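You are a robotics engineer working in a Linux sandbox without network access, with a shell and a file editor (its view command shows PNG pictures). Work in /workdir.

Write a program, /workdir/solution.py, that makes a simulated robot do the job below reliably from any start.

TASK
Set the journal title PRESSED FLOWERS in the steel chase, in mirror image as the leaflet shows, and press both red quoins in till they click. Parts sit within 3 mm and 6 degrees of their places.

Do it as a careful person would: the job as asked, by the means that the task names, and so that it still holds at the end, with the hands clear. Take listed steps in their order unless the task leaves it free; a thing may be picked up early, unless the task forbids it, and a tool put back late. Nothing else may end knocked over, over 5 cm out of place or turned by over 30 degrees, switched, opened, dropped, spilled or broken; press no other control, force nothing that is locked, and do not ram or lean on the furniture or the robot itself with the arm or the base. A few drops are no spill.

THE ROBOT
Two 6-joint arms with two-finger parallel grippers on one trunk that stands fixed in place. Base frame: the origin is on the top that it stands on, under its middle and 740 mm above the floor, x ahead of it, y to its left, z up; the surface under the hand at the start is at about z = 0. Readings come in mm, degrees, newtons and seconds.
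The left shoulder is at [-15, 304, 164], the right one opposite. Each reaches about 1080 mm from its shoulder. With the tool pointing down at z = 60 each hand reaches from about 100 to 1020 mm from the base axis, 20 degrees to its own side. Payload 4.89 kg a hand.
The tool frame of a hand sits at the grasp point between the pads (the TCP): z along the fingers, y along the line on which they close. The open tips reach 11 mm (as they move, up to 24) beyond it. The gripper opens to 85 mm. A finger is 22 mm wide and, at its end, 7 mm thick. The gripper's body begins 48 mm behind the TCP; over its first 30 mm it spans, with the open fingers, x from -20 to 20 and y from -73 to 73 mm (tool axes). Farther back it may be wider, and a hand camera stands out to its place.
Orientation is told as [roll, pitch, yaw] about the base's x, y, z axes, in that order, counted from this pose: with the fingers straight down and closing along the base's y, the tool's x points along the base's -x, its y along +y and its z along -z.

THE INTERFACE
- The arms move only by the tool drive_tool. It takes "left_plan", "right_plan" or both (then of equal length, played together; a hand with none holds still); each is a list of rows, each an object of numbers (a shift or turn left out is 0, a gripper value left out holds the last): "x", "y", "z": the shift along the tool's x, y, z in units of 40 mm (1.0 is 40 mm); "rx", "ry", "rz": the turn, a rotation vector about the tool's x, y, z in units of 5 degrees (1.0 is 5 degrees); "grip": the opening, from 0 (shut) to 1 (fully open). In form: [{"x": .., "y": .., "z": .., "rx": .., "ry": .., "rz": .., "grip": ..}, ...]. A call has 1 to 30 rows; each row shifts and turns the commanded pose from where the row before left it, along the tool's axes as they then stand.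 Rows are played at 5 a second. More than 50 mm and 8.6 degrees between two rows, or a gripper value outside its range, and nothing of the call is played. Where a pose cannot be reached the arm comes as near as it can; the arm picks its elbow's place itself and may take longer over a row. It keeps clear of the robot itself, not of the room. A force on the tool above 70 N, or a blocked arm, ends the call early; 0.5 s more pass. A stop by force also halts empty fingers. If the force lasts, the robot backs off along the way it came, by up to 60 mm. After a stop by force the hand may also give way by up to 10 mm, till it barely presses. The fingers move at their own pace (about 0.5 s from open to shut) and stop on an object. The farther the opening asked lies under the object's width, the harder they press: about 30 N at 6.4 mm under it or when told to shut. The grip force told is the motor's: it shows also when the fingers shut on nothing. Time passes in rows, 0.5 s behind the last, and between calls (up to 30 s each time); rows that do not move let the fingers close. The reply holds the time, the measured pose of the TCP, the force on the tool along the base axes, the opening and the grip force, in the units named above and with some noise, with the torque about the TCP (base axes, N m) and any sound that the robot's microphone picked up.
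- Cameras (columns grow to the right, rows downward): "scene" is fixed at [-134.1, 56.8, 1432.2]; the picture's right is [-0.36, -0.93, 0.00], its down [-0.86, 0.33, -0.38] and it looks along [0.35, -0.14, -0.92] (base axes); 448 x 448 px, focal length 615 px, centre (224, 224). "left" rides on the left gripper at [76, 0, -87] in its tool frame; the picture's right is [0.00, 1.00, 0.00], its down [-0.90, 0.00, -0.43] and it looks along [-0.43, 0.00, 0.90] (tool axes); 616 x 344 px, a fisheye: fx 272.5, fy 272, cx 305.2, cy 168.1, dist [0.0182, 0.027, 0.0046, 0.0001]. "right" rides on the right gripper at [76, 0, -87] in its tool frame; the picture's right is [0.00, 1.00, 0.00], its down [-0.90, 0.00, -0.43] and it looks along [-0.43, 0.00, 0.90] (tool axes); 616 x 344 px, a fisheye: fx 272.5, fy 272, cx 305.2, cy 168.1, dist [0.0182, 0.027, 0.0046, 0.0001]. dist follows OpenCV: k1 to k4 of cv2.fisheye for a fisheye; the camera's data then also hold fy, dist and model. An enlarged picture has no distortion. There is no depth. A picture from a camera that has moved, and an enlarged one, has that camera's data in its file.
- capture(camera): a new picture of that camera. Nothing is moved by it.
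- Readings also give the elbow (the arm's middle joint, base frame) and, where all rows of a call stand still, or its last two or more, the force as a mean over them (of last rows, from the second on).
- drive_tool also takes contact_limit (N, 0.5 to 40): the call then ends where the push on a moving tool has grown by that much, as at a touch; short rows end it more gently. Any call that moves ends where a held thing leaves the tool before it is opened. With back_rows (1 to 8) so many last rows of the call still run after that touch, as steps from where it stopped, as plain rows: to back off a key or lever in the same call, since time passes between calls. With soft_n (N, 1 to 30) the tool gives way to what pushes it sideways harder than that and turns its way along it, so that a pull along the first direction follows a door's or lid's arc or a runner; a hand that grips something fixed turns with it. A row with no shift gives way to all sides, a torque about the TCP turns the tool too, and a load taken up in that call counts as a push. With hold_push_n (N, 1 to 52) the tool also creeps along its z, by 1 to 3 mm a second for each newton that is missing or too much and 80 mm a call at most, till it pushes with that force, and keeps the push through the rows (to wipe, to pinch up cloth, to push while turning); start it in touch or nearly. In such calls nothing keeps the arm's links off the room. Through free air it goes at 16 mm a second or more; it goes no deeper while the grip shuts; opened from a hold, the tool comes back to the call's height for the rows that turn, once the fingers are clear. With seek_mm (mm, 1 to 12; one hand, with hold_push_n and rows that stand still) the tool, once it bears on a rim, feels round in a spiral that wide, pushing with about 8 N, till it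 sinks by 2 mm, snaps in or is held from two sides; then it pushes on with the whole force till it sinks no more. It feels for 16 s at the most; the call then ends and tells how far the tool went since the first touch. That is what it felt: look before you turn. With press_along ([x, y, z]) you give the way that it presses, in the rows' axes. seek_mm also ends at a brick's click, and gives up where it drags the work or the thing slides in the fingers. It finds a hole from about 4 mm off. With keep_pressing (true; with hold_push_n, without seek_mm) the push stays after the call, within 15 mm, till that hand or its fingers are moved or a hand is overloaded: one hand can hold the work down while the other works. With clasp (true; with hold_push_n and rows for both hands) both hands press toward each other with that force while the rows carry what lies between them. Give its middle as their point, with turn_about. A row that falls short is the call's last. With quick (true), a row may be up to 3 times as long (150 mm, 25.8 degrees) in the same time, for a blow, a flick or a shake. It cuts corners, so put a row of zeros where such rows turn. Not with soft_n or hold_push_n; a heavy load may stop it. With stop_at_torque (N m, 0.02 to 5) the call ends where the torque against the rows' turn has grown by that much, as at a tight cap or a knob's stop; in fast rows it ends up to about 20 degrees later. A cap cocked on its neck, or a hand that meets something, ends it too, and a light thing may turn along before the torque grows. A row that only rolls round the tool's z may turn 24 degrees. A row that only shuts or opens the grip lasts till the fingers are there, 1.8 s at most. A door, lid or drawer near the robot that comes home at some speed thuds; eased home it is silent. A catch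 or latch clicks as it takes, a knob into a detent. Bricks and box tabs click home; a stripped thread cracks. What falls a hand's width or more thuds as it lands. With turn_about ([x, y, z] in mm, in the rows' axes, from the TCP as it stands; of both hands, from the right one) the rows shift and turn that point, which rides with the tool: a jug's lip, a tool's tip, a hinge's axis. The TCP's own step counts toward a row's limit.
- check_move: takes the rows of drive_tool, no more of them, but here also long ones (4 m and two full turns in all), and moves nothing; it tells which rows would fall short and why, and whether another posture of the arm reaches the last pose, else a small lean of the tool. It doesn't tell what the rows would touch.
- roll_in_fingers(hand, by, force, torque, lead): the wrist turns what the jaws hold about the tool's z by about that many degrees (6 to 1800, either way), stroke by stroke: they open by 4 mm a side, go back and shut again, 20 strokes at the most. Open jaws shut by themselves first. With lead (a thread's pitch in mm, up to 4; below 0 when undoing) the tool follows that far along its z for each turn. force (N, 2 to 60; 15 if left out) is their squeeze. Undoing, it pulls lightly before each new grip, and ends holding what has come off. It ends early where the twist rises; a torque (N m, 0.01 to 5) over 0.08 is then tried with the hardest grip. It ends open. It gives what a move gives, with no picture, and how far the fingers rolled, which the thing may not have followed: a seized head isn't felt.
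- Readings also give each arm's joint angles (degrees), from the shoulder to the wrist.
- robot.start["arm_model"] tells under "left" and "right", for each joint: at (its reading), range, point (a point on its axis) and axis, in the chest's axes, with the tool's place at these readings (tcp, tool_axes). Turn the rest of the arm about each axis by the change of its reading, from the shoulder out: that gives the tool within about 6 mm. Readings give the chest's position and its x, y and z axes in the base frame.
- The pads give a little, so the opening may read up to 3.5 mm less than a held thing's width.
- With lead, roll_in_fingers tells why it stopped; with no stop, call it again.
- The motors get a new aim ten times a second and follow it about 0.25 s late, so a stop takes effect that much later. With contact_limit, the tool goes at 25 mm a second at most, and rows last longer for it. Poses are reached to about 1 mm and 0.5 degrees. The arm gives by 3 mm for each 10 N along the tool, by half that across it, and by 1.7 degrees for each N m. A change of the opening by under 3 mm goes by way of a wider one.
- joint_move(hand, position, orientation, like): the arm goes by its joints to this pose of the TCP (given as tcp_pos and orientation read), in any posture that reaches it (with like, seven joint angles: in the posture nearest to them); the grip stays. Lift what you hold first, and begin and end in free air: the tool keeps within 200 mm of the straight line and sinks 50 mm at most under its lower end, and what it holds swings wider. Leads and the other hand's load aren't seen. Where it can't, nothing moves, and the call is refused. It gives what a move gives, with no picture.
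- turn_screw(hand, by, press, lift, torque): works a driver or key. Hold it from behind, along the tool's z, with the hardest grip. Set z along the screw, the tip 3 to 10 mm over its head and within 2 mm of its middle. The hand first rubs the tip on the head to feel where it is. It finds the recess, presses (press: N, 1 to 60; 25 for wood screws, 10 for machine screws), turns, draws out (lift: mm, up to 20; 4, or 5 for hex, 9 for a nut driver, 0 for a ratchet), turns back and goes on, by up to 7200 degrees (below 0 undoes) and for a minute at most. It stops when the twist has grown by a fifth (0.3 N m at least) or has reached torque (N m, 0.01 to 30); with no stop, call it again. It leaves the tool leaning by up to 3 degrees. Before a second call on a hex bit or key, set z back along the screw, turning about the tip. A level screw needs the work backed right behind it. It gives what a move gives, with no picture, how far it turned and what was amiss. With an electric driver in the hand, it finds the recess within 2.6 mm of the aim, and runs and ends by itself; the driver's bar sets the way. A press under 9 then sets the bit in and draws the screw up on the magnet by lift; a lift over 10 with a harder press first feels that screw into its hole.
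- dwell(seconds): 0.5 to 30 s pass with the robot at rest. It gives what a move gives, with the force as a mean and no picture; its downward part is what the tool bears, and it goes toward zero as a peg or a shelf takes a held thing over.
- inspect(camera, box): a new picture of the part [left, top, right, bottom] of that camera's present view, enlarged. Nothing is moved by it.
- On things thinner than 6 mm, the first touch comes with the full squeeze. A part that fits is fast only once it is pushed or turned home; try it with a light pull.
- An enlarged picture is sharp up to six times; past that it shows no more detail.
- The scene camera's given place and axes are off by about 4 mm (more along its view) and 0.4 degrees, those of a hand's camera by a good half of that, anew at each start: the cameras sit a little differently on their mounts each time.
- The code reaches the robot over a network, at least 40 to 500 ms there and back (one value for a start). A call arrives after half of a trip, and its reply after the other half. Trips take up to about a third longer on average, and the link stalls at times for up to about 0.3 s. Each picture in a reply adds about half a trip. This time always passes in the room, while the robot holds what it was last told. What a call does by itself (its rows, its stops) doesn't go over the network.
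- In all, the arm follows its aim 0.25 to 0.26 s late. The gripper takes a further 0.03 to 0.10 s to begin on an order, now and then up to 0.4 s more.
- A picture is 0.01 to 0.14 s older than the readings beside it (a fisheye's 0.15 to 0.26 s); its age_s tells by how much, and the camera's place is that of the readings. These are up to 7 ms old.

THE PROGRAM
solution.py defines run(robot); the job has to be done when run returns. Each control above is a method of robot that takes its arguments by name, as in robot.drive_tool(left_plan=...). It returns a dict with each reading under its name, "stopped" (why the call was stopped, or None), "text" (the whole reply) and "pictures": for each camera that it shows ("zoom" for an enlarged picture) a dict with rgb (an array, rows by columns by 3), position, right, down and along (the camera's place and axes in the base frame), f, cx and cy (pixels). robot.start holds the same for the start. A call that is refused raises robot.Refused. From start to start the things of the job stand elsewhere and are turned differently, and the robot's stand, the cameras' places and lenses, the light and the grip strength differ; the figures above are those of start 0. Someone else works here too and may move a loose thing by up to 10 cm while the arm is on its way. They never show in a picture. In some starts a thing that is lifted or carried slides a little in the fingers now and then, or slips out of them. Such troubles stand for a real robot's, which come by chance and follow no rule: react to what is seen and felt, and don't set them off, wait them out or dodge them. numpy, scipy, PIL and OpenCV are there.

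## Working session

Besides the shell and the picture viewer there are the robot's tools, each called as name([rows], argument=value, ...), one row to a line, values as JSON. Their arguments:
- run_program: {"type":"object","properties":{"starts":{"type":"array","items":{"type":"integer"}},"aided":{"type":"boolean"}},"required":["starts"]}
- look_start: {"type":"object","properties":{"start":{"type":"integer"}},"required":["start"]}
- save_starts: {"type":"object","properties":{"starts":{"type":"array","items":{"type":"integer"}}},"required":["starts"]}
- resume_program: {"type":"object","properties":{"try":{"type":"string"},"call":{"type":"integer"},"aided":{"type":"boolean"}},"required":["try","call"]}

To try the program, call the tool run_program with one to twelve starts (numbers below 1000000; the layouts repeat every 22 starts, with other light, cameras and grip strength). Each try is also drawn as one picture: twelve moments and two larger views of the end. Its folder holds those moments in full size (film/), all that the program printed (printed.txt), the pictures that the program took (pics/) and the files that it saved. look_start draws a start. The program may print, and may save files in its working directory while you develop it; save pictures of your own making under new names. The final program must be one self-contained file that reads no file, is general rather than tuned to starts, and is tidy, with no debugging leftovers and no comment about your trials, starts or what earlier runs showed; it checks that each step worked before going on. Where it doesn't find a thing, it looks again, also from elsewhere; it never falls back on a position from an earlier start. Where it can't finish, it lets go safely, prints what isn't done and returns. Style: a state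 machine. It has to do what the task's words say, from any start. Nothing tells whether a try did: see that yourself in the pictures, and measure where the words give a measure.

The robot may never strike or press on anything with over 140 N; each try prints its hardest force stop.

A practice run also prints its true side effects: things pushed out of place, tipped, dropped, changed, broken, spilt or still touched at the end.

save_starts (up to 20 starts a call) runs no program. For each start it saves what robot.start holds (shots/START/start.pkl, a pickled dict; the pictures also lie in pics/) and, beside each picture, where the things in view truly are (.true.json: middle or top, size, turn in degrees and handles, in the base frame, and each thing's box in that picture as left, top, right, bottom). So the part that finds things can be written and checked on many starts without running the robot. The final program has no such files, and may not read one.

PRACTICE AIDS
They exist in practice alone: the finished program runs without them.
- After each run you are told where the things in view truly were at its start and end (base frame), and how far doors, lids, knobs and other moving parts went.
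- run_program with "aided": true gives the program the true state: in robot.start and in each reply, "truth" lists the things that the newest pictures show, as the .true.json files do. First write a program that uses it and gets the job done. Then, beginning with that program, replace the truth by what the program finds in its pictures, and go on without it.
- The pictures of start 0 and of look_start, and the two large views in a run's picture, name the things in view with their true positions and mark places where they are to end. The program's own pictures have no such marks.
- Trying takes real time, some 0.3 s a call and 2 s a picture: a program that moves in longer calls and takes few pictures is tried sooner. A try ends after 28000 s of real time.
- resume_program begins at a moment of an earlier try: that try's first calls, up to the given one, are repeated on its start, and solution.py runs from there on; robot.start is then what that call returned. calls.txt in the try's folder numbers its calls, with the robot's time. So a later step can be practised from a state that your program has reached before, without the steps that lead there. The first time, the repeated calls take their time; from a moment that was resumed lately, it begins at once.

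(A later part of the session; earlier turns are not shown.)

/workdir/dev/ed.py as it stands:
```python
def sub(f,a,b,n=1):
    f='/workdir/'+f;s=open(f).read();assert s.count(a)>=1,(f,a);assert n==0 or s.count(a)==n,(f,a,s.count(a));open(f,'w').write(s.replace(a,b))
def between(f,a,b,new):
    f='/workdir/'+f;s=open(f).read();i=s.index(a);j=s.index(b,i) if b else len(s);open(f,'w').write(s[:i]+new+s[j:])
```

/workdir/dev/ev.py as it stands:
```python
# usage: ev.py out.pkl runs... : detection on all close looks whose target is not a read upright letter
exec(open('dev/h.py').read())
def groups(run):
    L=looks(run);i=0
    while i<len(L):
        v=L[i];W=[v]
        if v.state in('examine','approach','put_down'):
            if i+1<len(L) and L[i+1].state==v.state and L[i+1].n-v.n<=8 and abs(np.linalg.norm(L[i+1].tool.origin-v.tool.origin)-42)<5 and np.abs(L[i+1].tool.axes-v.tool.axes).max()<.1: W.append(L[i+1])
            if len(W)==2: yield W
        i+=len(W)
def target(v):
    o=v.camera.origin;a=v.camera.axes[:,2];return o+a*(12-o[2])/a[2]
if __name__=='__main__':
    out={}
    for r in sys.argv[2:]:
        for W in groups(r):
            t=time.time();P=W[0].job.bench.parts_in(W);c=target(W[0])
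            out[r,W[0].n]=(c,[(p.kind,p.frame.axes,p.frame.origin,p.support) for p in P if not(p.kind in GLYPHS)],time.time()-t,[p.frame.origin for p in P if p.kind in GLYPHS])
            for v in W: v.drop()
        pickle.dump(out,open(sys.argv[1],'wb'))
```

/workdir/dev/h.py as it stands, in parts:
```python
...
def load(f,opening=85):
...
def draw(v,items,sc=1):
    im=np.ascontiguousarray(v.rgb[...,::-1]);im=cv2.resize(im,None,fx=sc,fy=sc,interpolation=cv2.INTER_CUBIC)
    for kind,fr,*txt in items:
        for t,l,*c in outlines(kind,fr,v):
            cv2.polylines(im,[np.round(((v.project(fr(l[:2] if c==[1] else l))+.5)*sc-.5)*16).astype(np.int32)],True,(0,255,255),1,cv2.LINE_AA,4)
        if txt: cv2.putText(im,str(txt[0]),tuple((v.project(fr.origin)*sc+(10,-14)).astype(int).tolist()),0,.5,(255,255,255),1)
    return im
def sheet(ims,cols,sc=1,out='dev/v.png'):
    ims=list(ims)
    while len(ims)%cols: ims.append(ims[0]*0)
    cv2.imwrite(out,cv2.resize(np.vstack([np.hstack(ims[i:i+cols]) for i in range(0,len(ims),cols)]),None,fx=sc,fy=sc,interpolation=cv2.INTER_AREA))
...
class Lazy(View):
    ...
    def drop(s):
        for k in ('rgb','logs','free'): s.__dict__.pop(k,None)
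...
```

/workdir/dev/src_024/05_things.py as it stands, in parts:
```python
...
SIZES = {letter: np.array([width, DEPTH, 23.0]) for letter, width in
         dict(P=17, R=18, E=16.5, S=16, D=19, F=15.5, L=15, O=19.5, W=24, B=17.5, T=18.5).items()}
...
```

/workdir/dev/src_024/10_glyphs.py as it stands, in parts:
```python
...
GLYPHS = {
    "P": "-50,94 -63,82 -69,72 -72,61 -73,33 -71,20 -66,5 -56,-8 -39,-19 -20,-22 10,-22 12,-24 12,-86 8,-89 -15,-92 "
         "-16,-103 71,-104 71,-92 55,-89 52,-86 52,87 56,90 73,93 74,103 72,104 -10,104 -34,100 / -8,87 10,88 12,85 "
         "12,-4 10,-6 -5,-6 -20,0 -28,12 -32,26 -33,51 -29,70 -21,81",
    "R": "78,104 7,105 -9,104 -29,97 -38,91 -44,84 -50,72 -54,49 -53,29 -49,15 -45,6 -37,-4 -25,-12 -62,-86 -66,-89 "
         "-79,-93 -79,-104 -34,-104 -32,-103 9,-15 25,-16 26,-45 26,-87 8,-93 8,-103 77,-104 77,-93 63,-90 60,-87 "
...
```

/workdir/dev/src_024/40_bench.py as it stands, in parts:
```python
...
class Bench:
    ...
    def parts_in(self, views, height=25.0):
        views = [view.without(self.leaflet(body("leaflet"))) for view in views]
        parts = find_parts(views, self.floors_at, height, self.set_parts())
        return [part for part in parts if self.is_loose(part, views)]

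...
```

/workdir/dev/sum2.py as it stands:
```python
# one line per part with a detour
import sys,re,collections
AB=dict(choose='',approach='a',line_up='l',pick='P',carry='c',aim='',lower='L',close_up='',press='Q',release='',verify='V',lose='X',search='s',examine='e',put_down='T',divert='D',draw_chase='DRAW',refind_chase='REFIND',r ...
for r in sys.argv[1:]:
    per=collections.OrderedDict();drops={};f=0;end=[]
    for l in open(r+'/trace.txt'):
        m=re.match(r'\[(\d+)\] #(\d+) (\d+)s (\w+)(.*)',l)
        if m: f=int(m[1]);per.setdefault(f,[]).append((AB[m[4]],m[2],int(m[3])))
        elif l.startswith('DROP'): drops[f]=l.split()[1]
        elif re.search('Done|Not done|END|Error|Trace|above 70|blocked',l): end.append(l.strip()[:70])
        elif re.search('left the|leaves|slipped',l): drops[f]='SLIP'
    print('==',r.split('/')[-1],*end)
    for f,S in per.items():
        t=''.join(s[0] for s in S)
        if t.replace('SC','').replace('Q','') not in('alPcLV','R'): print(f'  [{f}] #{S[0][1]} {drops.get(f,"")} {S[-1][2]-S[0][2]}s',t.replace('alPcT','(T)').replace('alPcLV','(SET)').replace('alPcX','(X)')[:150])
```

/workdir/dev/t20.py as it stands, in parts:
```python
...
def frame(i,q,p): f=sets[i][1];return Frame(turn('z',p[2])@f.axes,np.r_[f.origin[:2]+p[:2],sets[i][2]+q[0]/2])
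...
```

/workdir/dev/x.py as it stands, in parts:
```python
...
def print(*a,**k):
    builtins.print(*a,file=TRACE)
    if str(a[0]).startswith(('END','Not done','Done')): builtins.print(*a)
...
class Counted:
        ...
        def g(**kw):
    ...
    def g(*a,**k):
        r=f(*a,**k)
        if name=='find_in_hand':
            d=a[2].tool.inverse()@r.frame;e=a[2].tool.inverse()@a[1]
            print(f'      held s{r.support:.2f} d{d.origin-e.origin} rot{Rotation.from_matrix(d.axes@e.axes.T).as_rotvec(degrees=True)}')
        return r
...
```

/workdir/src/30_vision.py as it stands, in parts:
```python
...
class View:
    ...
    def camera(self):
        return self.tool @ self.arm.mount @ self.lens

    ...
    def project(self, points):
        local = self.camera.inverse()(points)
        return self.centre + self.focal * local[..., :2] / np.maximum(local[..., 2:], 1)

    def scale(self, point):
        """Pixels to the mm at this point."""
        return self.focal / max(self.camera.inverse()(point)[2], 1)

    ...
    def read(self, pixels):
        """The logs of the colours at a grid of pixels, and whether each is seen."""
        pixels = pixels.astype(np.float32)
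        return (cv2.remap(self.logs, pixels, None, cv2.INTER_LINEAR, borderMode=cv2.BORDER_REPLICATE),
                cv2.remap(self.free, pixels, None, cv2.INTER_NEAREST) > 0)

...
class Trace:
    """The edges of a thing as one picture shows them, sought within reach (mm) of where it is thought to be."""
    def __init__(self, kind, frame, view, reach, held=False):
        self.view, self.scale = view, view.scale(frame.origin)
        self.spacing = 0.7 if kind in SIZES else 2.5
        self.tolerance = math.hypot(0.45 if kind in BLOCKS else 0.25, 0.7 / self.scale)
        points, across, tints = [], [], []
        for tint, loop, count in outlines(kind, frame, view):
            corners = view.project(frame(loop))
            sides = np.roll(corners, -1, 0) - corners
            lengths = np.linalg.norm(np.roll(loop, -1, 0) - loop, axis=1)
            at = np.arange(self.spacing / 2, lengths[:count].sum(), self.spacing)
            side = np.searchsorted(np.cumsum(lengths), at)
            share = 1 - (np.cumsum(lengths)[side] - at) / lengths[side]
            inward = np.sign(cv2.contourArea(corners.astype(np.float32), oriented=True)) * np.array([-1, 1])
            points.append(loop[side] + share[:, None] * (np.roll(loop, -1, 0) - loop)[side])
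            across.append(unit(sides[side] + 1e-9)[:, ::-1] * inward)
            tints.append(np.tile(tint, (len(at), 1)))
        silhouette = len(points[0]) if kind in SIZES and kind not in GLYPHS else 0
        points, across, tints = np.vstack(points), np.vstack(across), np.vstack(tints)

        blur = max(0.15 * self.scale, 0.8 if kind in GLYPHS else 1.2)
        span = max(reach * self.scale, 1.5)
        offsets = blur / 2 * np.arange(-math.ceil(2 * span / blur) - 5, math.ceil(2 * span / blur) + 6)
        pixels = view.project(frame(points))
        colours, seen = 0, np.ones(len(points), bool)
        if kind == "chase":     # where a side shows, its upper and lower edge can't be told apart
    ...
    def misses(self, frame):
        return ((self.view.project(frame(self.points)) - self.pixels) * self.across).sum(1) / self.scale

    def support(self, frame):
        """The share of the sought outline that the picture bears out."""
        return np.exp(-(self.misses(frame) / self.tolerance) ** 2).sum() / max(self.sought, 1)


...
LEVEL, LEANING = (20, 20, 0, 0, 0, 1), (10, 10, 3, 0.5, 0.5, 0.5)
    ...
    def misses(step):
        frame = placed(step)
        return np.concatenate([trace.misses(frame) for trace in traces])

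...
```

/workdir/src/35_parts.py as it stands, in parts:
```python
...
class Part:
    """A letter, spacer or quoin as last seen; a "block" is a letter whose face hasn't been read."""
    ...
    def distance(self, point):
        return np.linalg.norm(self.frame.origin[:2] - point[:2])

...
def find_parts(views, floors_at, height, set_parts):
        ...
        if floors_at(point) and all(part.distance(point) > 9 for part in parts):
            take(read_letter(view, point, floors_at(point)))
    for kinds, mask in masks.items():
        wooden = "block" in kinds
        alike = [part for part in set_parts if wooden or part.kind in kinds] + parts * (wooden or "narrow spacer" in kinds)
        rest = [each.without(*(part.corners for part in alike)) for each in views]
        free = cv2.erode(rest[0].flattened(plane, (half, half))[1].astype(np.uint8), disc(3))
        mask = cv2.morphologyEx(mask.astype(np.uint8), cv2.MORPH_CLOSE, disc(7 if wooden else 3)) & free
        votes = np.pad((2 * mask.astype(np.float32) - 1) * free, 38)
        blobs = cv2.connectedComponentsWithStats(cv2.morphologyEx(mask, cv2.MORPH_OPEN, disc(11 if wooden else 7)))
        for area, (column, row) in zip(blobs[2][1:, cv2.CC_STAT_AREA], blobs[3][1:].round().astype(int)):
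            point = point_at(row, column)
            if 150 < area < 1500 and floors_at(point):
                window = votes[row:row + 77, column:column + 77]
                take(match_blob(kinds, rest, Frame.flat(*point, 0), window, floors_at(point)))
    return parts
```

```bash
cd /workdir; cat > dev/cmp.py <<'E'
# cmp.py old.pkl new.pkl [thr]: nearest-to-centre detection, old vs new
import pickle,sys,numpy as np
np.set_printoptions(precision=1,suppress=True,linewidth=160)
O,N=[pickle.load(open(f,'rb')) for f in sys.argv[1:3]];thr=float(sys.argv[3]) if len(sys.argv)>3 else .75
def near(e):
    P=[p for p in e[1] if np.linalg.norm(p[2][:2]-e[0][:2])<22]
    return min(P,key=lambda p:np.linalg.norm(p[2][:2]-e[0][:2])) if P else None
f=lambda p:'-' if p is None else f"{p[0][:6]} z{p[2][2]:.1f} {p[1][2]} {p[3]:.2f}"
S={}
for k in N:
    o,n=near(O[k]) if k in O else None,near(N[k])
    if n: S.setdefault(n[0],[]).append(n[3])
    same=(o is None)==(n is None) and (n is None or (o[0][-5:]==n[0][-5:] and abs(o[2][2]-n[2][2])<2 and np.abs(np.abs(o[1][2])-np.abs(n[1][2])).max()<.15))
    if not same or n and n[3]<thr: print(k[0][5:].replace('start',''),k[1],f(o),'|',f(n),f'{N[k][2]:.0f}s')
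for k,s in S.items(): print(k,len(s),np.percentile(s,[0,10,50,90])*100)
print(len(O),len(N),np.mean([e[2] for e in O.values()]),np.mean([e[2] for e in N.values()]))
E
python3 dev/cmp.py dev/o1.pkl dev/n1.pkl
```

```text
025_44 566 quoin z10.9 [0. 0. 1.] 0.70 | quoin z10.5 [0. 0. 1.] 0.56 5s
025_47 501 quoin z10.9 [0. 0. 1.] 0.73 | quoin z10.5 [0. 0. 1.] 0.69 3s
025_47 526 quoin z10.9 [0. 0. 1.] 0.78 | quoin z10.5 [0. 0. 1.] 0.73 2s
025_50 246 wide s z10.0 [0. 0. 1.] 0.70 | wide s z10.0 [0. 0. 1.] 0.65 1s
025_50 473 narrow z10.0 [0. 0. 1.] 0.48 | - 3s
025_50 500 quoin z10.9 [0. 0. 1.] 0.62 | quoin z10.5 [0. 0. 1.] 0.54 4s
025_50 526 quoin z10.9 [0. 0. 1.] 0.59 | quoin z10.5 [0. 0. 1.] 0.60 5s
025_50 547 quoin z15.4 [0.1 0.1 1. ] 0.74 | quoin z16.5 [0. 0. 1.] 0.66 2s
025_51 466 narrow z10.0 [0. 0. 1.] 0.79 | narrow z10.0 [0. 0. 1.] 0.71 1s
025_51 492 quoin z10.9 [0. 0. 1.] 0.82 | quoin z10.5 [0. 0. 1.] 0.68 2s
025_51 546 quoin z10.9 [0. 0. 1.] 0.84 | quoin z10.5 [0. 0. 1.] 0.69 2s
025_52 675 narrow z10.0 [0. 0. 1.] 0.74 | narrow z10.0 [0. 0. 1.] 0.66 1s
025_52 712 quoin z10.9 [0. 0. 1.] 0.70 | quoin z10.5 [0. 0. 1.] 0.70 2s
025_52 739 quoin z16.9 [0. 0. 1.] 0.59 | quoin z16.5 [0. 0. 1.] 0.69 1s
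025_52 766 quoin z16.9 [0. 0. 1.] 0.67 | quoin z16.5 [0. 0. 1.] 0.66 2s
025_56 251 wide s z10.0 [0. 0. 1.] 0.81 | wide s z10.0 [0. 0. 1.] 0.74 1s
025_56 335 wide s z10.0 [0. 0. 1.] 0.66 | wide s z10.0 [0. 0. 1.] 0.65 1s
025_56 595 narrow z10.0 [0. 0. 1.] 0.77 | narrow z10.0 [0. 0. 1.] 0.73 6s
025_56 679 quoin z6.8 [1. 0. 0.] 0.54 | quoin z6.9 [1. 0. 0.] 0.63 4s
025_56 697 quoin z10.9 [0. 0. 1.] 0.56 | quoin z12.9 [1. 0. 0.] 0.71 2s
025_56 705 quoin z10.9 [0. 0. 1.] 0.64 | quoin z12.9 [1. 0. 0.] 0.84 3s
025_57 495 narrow z10.0 [0. 0. 1.] 0.74 | narrow z10.0 [0. 0. 1.] 0.73 1s
025_57 532 quoin z10.9 [0. 0. 1.] 0.47 | quoin z10.5 [0. 0. 1.] 0.44 5s
025_57 557 quoin z10.9 [0. 0. 1.] 0.66 | quoin z10.5 [0. 0. 1.] 0.74 3s
025_60 241 wide s z10.0 [0. 0. 1.] 0.76 | wide s z10.0 [0. 0. 1.] 0.68 1s
025_60 462 narrow z10.0 [0. 0. 1.] 0.73 | narrow z10.0 [0. 0. 1.] 0.72 1s
025_60 519 quoin z10.9 [0. 0. 1.] 0.72 | quoin z10.5 [0. 0. 1.] 0.75 2s
025_60 543 quoin z16.9 [ 0.  0. -1.] 0.69 | quoin z10.5 [0. 0. 1.] 0.66 3s
025_60 559 quoin z10.9 [0. 0. 1.] 0.67 | quoin z10.5 [0. 0. 1.] 0.73 3s
025_62 243 wide s z16.0 [0. 0. 1.] 0.72 | wide s z16.0 [0. 0. 1.] 0.69 1s
025_62 455 narrow z10.0 [0. 0. 1.] 0.64 | narrow z10.0 [0. 0. 1.] 0.63 3s
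025_62 502 quoin z10.9 [0. 0. 1.] 0.77 | quoin z10.5 [0. 0. 1.] 0.67 3s
025_62 530 - | quoin z10.5 [0. 0. 1.] 0.63 5s
025_62 541 - | quoin z10.5 [0. 0. 1.] 0.56 4s
025_62 552 - | quoin z10.5 [0. 0. 1.] 0.52 4s
025_62 614 - | quoin z10.5 [0. 0. 1.] 0.65 4s
025_62 623 - | quoin z10.5 [0. 0. 1.] 0.53 5s
025_62 634 - | quoin z10.5 [0. 0. 1.] 0.50 4s
025_63 226 wide s z16.0 [0. 0. 1.] 0.57 | wide s z16.0 [0. 0. 1.] 0.58 3s
025_63 247 wide s z16.0 [0. 0. 1.] 0.80 | wide s z16.0 [0. 0. 1.] 0.63 4s
025_63 255 wide s z16.0 [0. 0. 1.] 0.64 | wide s z16.0 [0. 0. 1.] 0.58 4s
025_63 467 quoin z10.9 [0. 0. 1.] 0.72 | quoin z10.5 [0. 0. 1.] 0.74 2s
025_63 492 quoin z10.9 [0. 0. 1.] 0.71 | quoin z10.5 [0. 0. 1.] 0.70 2s
025_64 427 narrow z16.0 [0. 0. 1.] 0.73 | narrow z16.0 [0. 0. 1.] 0.71 1s
025_64 455 quoin z10.9 [0. 0. 1.] 0.81 | quoin z10.5 [0. 0. 1.] 0.68 2s
025_64 494 quoin z16.9 [0. 0. 1.] 0.72 | quoin z16.5 [0. 0. 1.] 0.73 2s
025_64 552 quoin z13.5 [-1.  -0.  -0.2] 0.74 | quoin z12.9 [-1.  0.  0.] 0.66 2s
025_64 588 quoin z12.8 [1. 0. 0.] 0.62 | quoin z12.9 [-1.  0.  0.] 0.72 3s
025_64 632 quoin z12.8 [1. 0. 0.] 0.64 | quoin z12.9 [-1.  0.  0.] 0.73 2s
025_64 675 quoin z16.9 [0. 0. 1.] 0.85 | quoin z16.5 [0. 0. 1.] 0.72 2s
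025_65 286 wide s z10.0 [0. 0. 1.] 0.74 | wide s z10.0 [0. 0. 1.] 0.66 11s
025_65 297 wide s z10.0 [0. 0. 1.] 0.72 | wide s z10.0 [0. 0. 1.] 0.64 3s
025_65 543 narrow z10.0 [0. 0. 1.] 0.80 | narrow z10.0 [0. 0. 1.] 0.75 1s
025_65 570 quoin z16.9 [0. 0. 1.] 0.77 | quoin z16.5 [0. 0. 1.] 0.75 6s
wide spacer 24 [57.7 63.6 75.7 83.2]
narrow spacer 20 [62.7 70.3 76.7 85.2]
quoin 42 [44.  54.3 69.7 76.7]
thin block 3 [80.1 80.3 81.1 81.6]
165 165 2.881285322073734 2.983152468999227
```

```bash
cd /workdir; cat > dev/tp.py <<'E'
# tp.py run:n ... draws trace points of the central detection in both views (green ok, red/blue miss out/in)
import sys;A=sys.argv[1:];__name__='x';exec(open('dev/ev.py').read());ims=[]
for a in A:
    r,ns=a.split(':');G=list(groups('runs/'+r.replace('_','_start')))
    for n in ns.split(','):
        W=min(G,key=lambda W:abs(W[0].n-int(n)));c=target(W[0]);P=W[0].job.bench.parts_in(W);p=min(P,key=lambda p:p.distance(c),default=None)
        if p is not None and p.distance(c)>25: p=None
        for v in W:
            im=cv2.resize(np.clip(v.rgb[...,::-1]*1.3,0,255).astype(np.uint8),None,fx=2,fy=2,interpolation=cv2.INTER_CUBIC);o=p.frame.origin if p else c
            if p:
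                im=cv2.addWeighted(im,.6,np.maximum(im,draw(v,[(p.kind,p.frame)],2)),.4,0);t=Trace(p.kind,p.frame,v,.7);m=t.misses(p.frame)
                for q,e in zip(t.pixels,m): cv2.circle(im,tuple(np.round(q*2+.5).astype(int).tolist()),2,(0,255,0) if abs(e)<.2 else (255,255,255) if e>0 else (255,80,0),-1)
            cc=(v.project(o)*2).astype(int)+300;h=int(44*v.scale(o));im=cv2.resize(np.pad(im,((300,300),(300,300),(0,0)))[cc[1]-h:cc[1]+h,cc[0]-h:cc[0]+h],(300,300),interpolation=cv2.INTER_AREA)
            cv2.putText(im,f'{r} {v.n} '+(f'{p.kind[:4]} {t.support(p.frame):.2f}' if p else '-'),(3,15),0,.5,(0,255,255),1);ims.append(im);v.drop()
sheet(ims,4,1)
E
python3 dev/tp.py 025_44:566 025_50:473,500 025_57:532 025_63:255 025_51:492
```

```text
(no output)
```

View /workdir/dev/v.png

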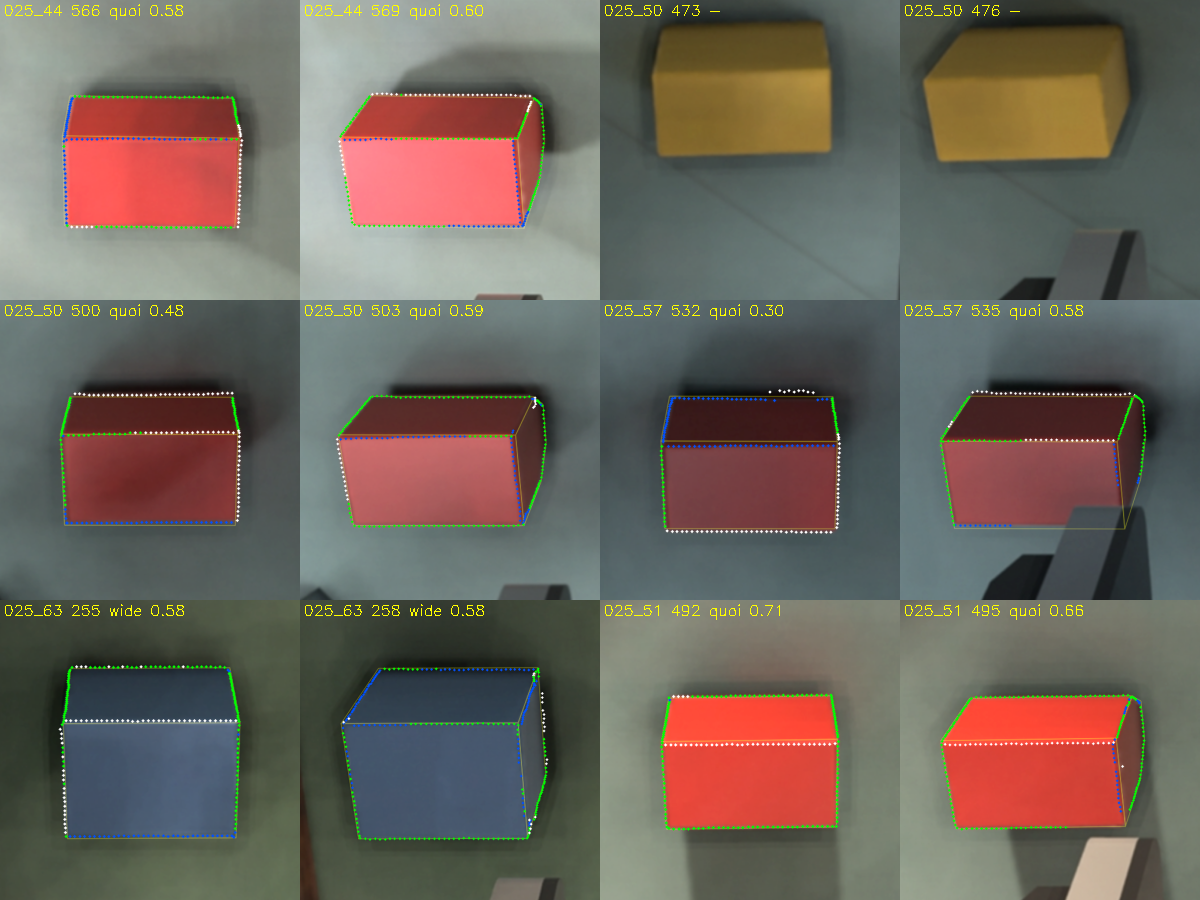

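```bash
cd /workdir; python3 - <<'E'
exec(open('dev/ed.py').read())
sub('src/30_vision.py','''        self.spacing = 0.7 if kind in SIZES else 2.5
        self.tolerance = math.hypot(0.45 if kind in BLOCKS else 0.25, 0.7 / self.scale)
''','''        self.spacing, bodily = 0.7 if kind in SIZES else 2.5, kind in SIZES and kind not in GLYPHS
        self.tolerance = math.hypot(0.55 if bodily else 0.25, 0.7 / self.scale)
''')
sub('src/30_vision.py','if kind in SIZES and kind not in GLYPHS else 0','if bodily else 0')
E
cat > dev/ev2.py <<'E'
# margins between resting poses for the central plain part / block
import sys;A=sys.argv[1:];__name__='x';exec(open('dev/ev.py').read())
_f=fit_resting;REC=[]
def fit_resting(kind,frame,views,floors):
    ps=[_f(kind,frame,views,[f]) for f in floors];REC.extend(ps);return max(ps,key=lambda p:p.support)
_fit=fit
def fit(kind,frame,views,*a,**k):
    r=_fit(kind,frame,views,*a,**k)
    if len(a)>1 and a[1] is LEANING: REC.append(Part(kind,*r))
    return r
out={}
for r in A[1:]:
    for W in groups(r):
        c=target(W[0]);REC.clear();b=W[0].job.bench;fa=b.floors_at
        b.floors_at=lambda p:fa(p) if np.linalg.norm(p[:2]-c[:2])<40 else ()
        t=time.time();P=b.parts_in(W);del b.floors_at
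        out[r,W[0].n]=(c,[(p.kind,p.frame.axes,p.frame.origin,p.support) for p in P if p.kind not in GLYPHS],time.time()-t,[p.frame.origin for p in P if p.kind in GLYPHS],[(p.kind,p.frame.axes,p.frame.origin,p.support) for p in REC])
        for v in W: v.drop()
    pickle.dump(out,open(A[0],'wb'))
E
cat > dev/mg.py <<'E'
import pickle,sys,numpy as np
np.set_printoptions(precision=1,suppress=True,linewidth=160)
N={}
for f in sys.argv[3:]: N|=pickle.load(open(f,'rb'))
thr,mg=map(float,sys.argv[1:3]);S={}
f=lambda p:'-' if p is None else f"{p[0][:6]} z{p[2][2]:.1f} {str(p[1][2]).replace('. ',' ').replace('  ',' ')} {p[3]:.2f}"
for k,e in N.items():
    P=[p for p in e[1] if np.linalg.norm(p[2][:2]-e[0][:2])<30];R=[p for p in e[4] if np.linalg.norm(p[2][:2]-e[0][:2])<30 and len(p[0])>1]
    if not P:
        if R and not any(np.linalg.norm(o[:2]-e[0][:2])<15 for o in e[3]): print(k[0][5:].replace('start',''),k[1],'NONE',f(max(R,key=lambda p:p[3])))
        continue
    n=min(P,key=lambda p:np.linalg.norm(p[2][:2]-e[0][:2]));g=(lambda u:u*(1,1,1) if n[0]=='quoin' else np.abs(u));g2=lambda u:np.abs(u[:2]).tolist()+[g(u)[2]]
    blk='block' in n[0]
    Q=[p for p in R if p[0][-5:]==n[0][-5:] and np.linalg.norm(p[2][:2]-n[2][:2])<12 and (abs(p[2][2]-n[2][2])>3 or (np.abs(np.subtract(g2(p[1][2]),g2(n[1][2]))).max()>.2 if not blk else abs(abs(p[1][2,0])-abs(n[1][2,0]))>.2 and 'wide' not in n[0]))]
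    q=max(Q,key=lambda p:p[3],default=None);S.setdefault(n[0],[]).append((n[3],n[3]-(q[3] if q else 0)))
    if n[3]<thr or q and n[3]-q[3]<mg: print(k[0][5:].replace('start',''),k[1],f(n),'|',f(q))
for k,s in S.items(): print(k,len(s),*(np.percentile(s,[0,10,50,90],axis=0).T*100))
E
(timeout 560 python3 dev/ev2.py dev/n1.pkl runs/025_start{44,47,50,51,52,56} &  timeout 560 python3 dev/ev2.py dev/n2.pkl runs/025_start{57,60,62,63,64,65} ; wait); python3 dev/mg.py .75 .12 dev/n1.pkl dev/n2.pkl
```

```text
025_44 566 quoin z10.5 [0 0 1.] 0.79 | quoin z16.5 [0 0 1.] 0.70
025_50 473 narrow z10.0 [0 0 1.] 0.68 | narrow z16.0 [0 0 1.] 0.66
025_52 497 NONE thin b z17.5 [0 0 1.] 0.77
025_52 565 thin b z7.9 [-1 0 0.] 0.85 | thin b z13.9 [-1 0 0.] 0.77
025_52 675 narrow z10.0 [0 0 1.] 0.84 | narrow z12.0 [0 1 0.] 0.74
025_57 532 quoin z10.5 [0 0 1.] 0.71 | quoin z16.5 [0 0 1.] 0.63
025_62 552 quoin z10.5 [0 0 1.] 0.73 | quoin z16.5 [0 0 1.] 0.55
025_62 565 quoin z12.9 [1 0 0.] 0.41 | quoin z13.2 [-1 -0.2 -0 ] 0.48
025_62 601 NONE wide b z20.6 [ 0.5 -0.3 0.8] 0.52
025_62 623 quoin z10.5 [0 0 1.] 0.74 | quoin z16.5 [0 0 1.] 0.48
025_62 634 quoin z10.5 [0 0 1.] 0.73 | quoin z12.9 [1 0 0.] 0.46
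025_62 675 NONE thin b z18.0 [0 1 0.] 0.12
025_62 828 NONE quoin z16.9 [ 0.8 -0.6 0 ] 0.36
025_62 942 NONE quoin z11.0 [-0.9 0.1 0.5] 0.34
025_64 667 NONE quoin z12.9 [1 0 0.] 0.40
wide spacer 24 [75.4 83.  90.7 93.9] [18.8 19.5 25.8 28.3]
narrow spacer 21 [68.2 84.8 89.8 95. ] [ 2.7 26.  31.1 36.3]
quoin 45 [40.7 75.1 87.8 92.3] [-7.6 17.1 23.6 34.6]
thin block 3 [84.5 84.6 84.9 85.5] [ 8.4 10.1 16.9 24.8]
```

```bash
cd /workdir; python3 dev/tp.py 025_50:473 025_52:497 025_62:565,601 025_64:667 025_44:566
```

```text
(no output)
```

View /workdir/dev/v.png

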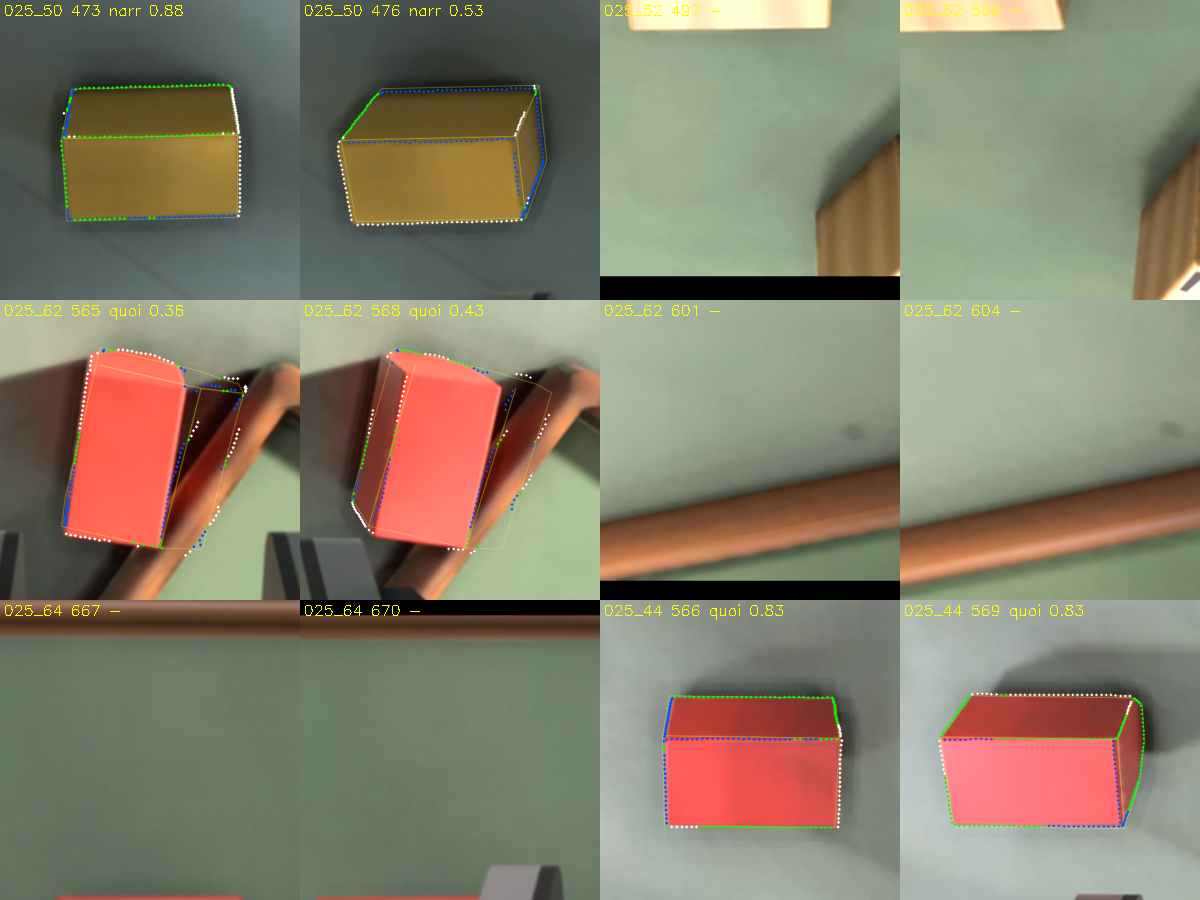

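```bash
cd /workdir; python3 - <<'E'
exec(open('dev/ed.py').read())
sub('src/35_parts.py','votes = np.pad((2 * mask.astype(np.float32) - 1) * free, 38)','votes = np.pad(np.where(mask, 1 + 0.35 * logs.max(2), -1.0 * free).astype(np.float32), 38)')
sub('dev/ev.py','''    o=v.camera.origin;a=v.camera.axes[:,2];return o+a*(12-o[2])/a[2]''','''    o=v.camera.origin;a=v.camera.axes[:,2];return o+a*(14-o[2])/a[2]''')
E
rm -rf dev/src_t; cp -r src dev/src_t; export SRC=dev/src_t; export OMP_NUM_THREADS=1 OPENBLAS_NUM_THREADS=1
(nohup python3 dev/ev2.py dev/d1.pkl runs/024_start{0,12,13,16,18,19} > dev/d1.log 2>&1 &) ; (nohup python3 dev/ev2.py dev/d2.pkl runs/025_start62 runs/024_start{20,21,3,6,7,8} > dev/d2.log 2>&1 &) ; python3 dev/sum2.py runs/024_* | cut -c1-175
```

```text
== 024_start0 END by time limit END filled 16 real 3935s
  [0] #0  202s SCalalal(T)(SET)
  [1] #124 R 108s (X)se(T)(SET)
  [3] #221 S 155s (X)see(T)(SET)
  [4] #328  58s (T)(SET)
  [6] #388 D 311s (T)(X)se(T)ee(T)e(T)(SET)
  [7] #587 wide 456s (X)seealalPXseealPXsee(T)(SET)lPcLV
  [9] #854 L 181s (X)see(T)(SET)
  [11] #992  69s (T)(SET)
  [12] #1033  62s (T)(SET)
  [13] #1073  59s (T)(SET)
  [14] #1111  85s (T)(SET)
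  [15] #1151 narrow 211s (X)see(T)e(T)(SET)
  [16] #1294 quoin 462s (X)seeeeaseeaseee
== 024_start12 Not done (too many attempts to grasp the part). Still to be set: quoin END filled 17 real 3200s
  [5] #174 E 129s (X)see(T)(SET)
  [7] #293 wide 288s (T)(X)seeasealalal(T)e(T)e(SET)
  [8] #518  64s (T)(SET)
  [9] #560 L 337s (X)see(T)ee(T)e(T)e(T)(SET)
  [10] #832  51s (T)(SET)
  [12] #895  56s (T)(SET)
  [15] #976 narrow 183s (X)se(T)e(T)alPcDcT(SET)
  [16] #1120 quoin 142s (X)see(T)alPcLQV
  [17] #1226  468s eal(T)e(T)e(T)e(T)ealPcLQcLcDcTeal(T)e(T)e(T)e(T)ealalalPXsalal
== 024_start13 Not done (found no E within reach). Still to be set: E, R, S, narrow s END filled 12 real 3907s
  [4] #164 S 202s (X)see(T)(SET)
  [6] #298 D 411s (X)seeeeeealPXs(T)(SET)
  [9] #571 L 810s ee(X)see(T)e(T)e(T)ealPXse(T)e(T)e(T)e(T)(SET)
  [11] #1074 W 625s (T)(X)seeealPXs(T)e(T)(X)seee(T)alPXs(SET)
  [12] #1420 E 385s (T)(X)seessssssssssssssssssssssssss
== 024_start16 Not done (too many attempts to find a way to the narrow spacer). Still END filled 15 real 3648s
  [0] #0  240s SCDRAWDRAW(SET)
  [1] #119 R 68s (X)se(SET)
  [6] #251 D 405s (X)seeealPXse(T)e(T)(SET)
  [7] #500 wide 217s (X)sease(T)e(T)(SET)
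  [9] #663  75s (T)(SET)
  [10] #706 O 114s (X)se(T)(SET)
  [14] #853 S 395s (T)(X)seealPXsee(T)e(T)(SET)
  [15] #1076 narrow 787s (T)(X)se(T)easseasseasseasseasseasseasseasseasseasseasseasseassalasseasseasseasseasseass
== 024_start18 END by time limit END filled 16 real 3904s
  [0] #0 P 241s SC(X)se(T)(SET)
  [1] #141 R 104s (X)se(SET)
  [5] #277 E 114s (X)see(SET)
  [6] #349  41s a(SET)
  [7] #372 wide 187s (T)(X)se(T)(SET)
  [9] #513 L 423s (X)seeeaseaseaealPXse(T)(SET)
  [12] #805 E 359s (T)(X)se(T)ee(T)e(T)(SET)
  [13] #1022  69s (T)(SET)
  [15] #1083 narrow 194s (X)see(T)(SET)
  [16] #1205 quoin 846s (X)seealalalalPalasasasasasasasasasasasasasalPasa
== 024_start19 Not done (too many attempts to grasp the part). Still to be set: P, R, END filled 0 real 1059s
  [0] #0 P 709s SC(X)see(T)e(T)e(T)e(T)e(T)e(T)e(T)e(T)e(T)eal
== 024_start20 Not done (too many attempts to grasp the part). Still to be set: P, R, END filled 0 real 1256s
  [0] #0 P 890s SC(X)see(T)e(T)e(T)e(T)e(T)e(T)e(T)e(T)e(T)eal
== 024_start21 Not done (too many attempts to carry the part). Still to be set: narro END filled 15 real 2905s
  [2] #114 E 115s (X)se(T)(SET)
  [6] #259  60s (T)(SET)
  [7] #299 wide 152s (T)(X)se(T)(SET)
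  [9] #431  73s (T)(SET)
  [11] #496  60s (T)(SET)
  [12] #536  407s e(T)e(T)e(T)e(T)e(T)(SET)
  [13] #820 R 503s (T)(X)seee(T)alPXseealPXse(T)(SET)
  [15] #1153 narrow 301s (X)sealPXseee(T)alPcLcLcDcTalPcDcTalPcLcLcLcLcD
== 024_start3 Not done (found no W within reach). Still to be set: W, E, R, S, narro END filled 11 real 2779s
  [4] #154 SLIP 81s (X)s(T)(SET)
  [5] #207 E 147s (X)see(T)(T)(SET)
  [8] #369 F 382s (T)(X)see(T)ee(T)e(T)e(T)e(T)(SET)
  [10] #682  51s (T)(SET)
  [11] #719 W 739s (X)see(T)Xse(T)esssssssssessssssssssesssssssssssessssssssseal(T)essssss
== 024_start6 Not done (too many attempts to grasp the part). Still to be set: E, R, END filled 12 real 2489s
  [0] #0 P 372s SCDRAWREFINDXsDRAWe(X)se(T)e(T)(SET)
  [2] #275 E 93s (X)se(T)(SET)
  [5] #388 E 95s (X)se(T)(SET)
  [8] #512 F 149s (X)seee(SET)
  [12] #694 E 718s ealal(T)e(T)(X)see(T)e(T)e(T)e(T)e(T)e(T)e(T)eal
== 024_start7 Not done (too many attempts to grasp the part). Still to be set: L, O, END filled 9 real 2527s
  [1] #98  99s (SET)Xse(SET)
  [2] #154  65s alPXs(SET)
  [3] #196 S 157s (X)see(T)(SET)
  [4] #300 S 318s (T)(X)see(T)ee(T)(SET)
  [7] #550 SLIP 295s (X)sealPXsal(T)eal(T)(SET)
  [8] #733  66s (T)(SET)
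  [9] #774 L 582s (X)seealPealPealPe(T)e(T)e(T)e(T)e(T)e(T)al
== 024_start8 Not done (found no E within reach). Still to be set: E, R, S, narrow s END filled 12 real 3214s
  [0] #0  165s SC(SET)l(SET)
  [1] #109 R 200s (X)seaaaaaae(T)(SET)
  [2] #211 SLIP 134s (X)se(SET)lPcLV
  [4] #329  66s (SET)lPcLV
  [5] #369  61s (T)(SET)
  [6] #408 D 359s (X)se(T)eeee(T)e(T)e(T)(SET)
  [7] #662 wide 140s alal(X)see(SET)
  [8] #768 F 208s (X)see(T)e(T)(SET)
  [9] #909  51s (T)(SET)
  [12] #996  272s (T)Xsessssssssessssssssssssssssssssssssss
```

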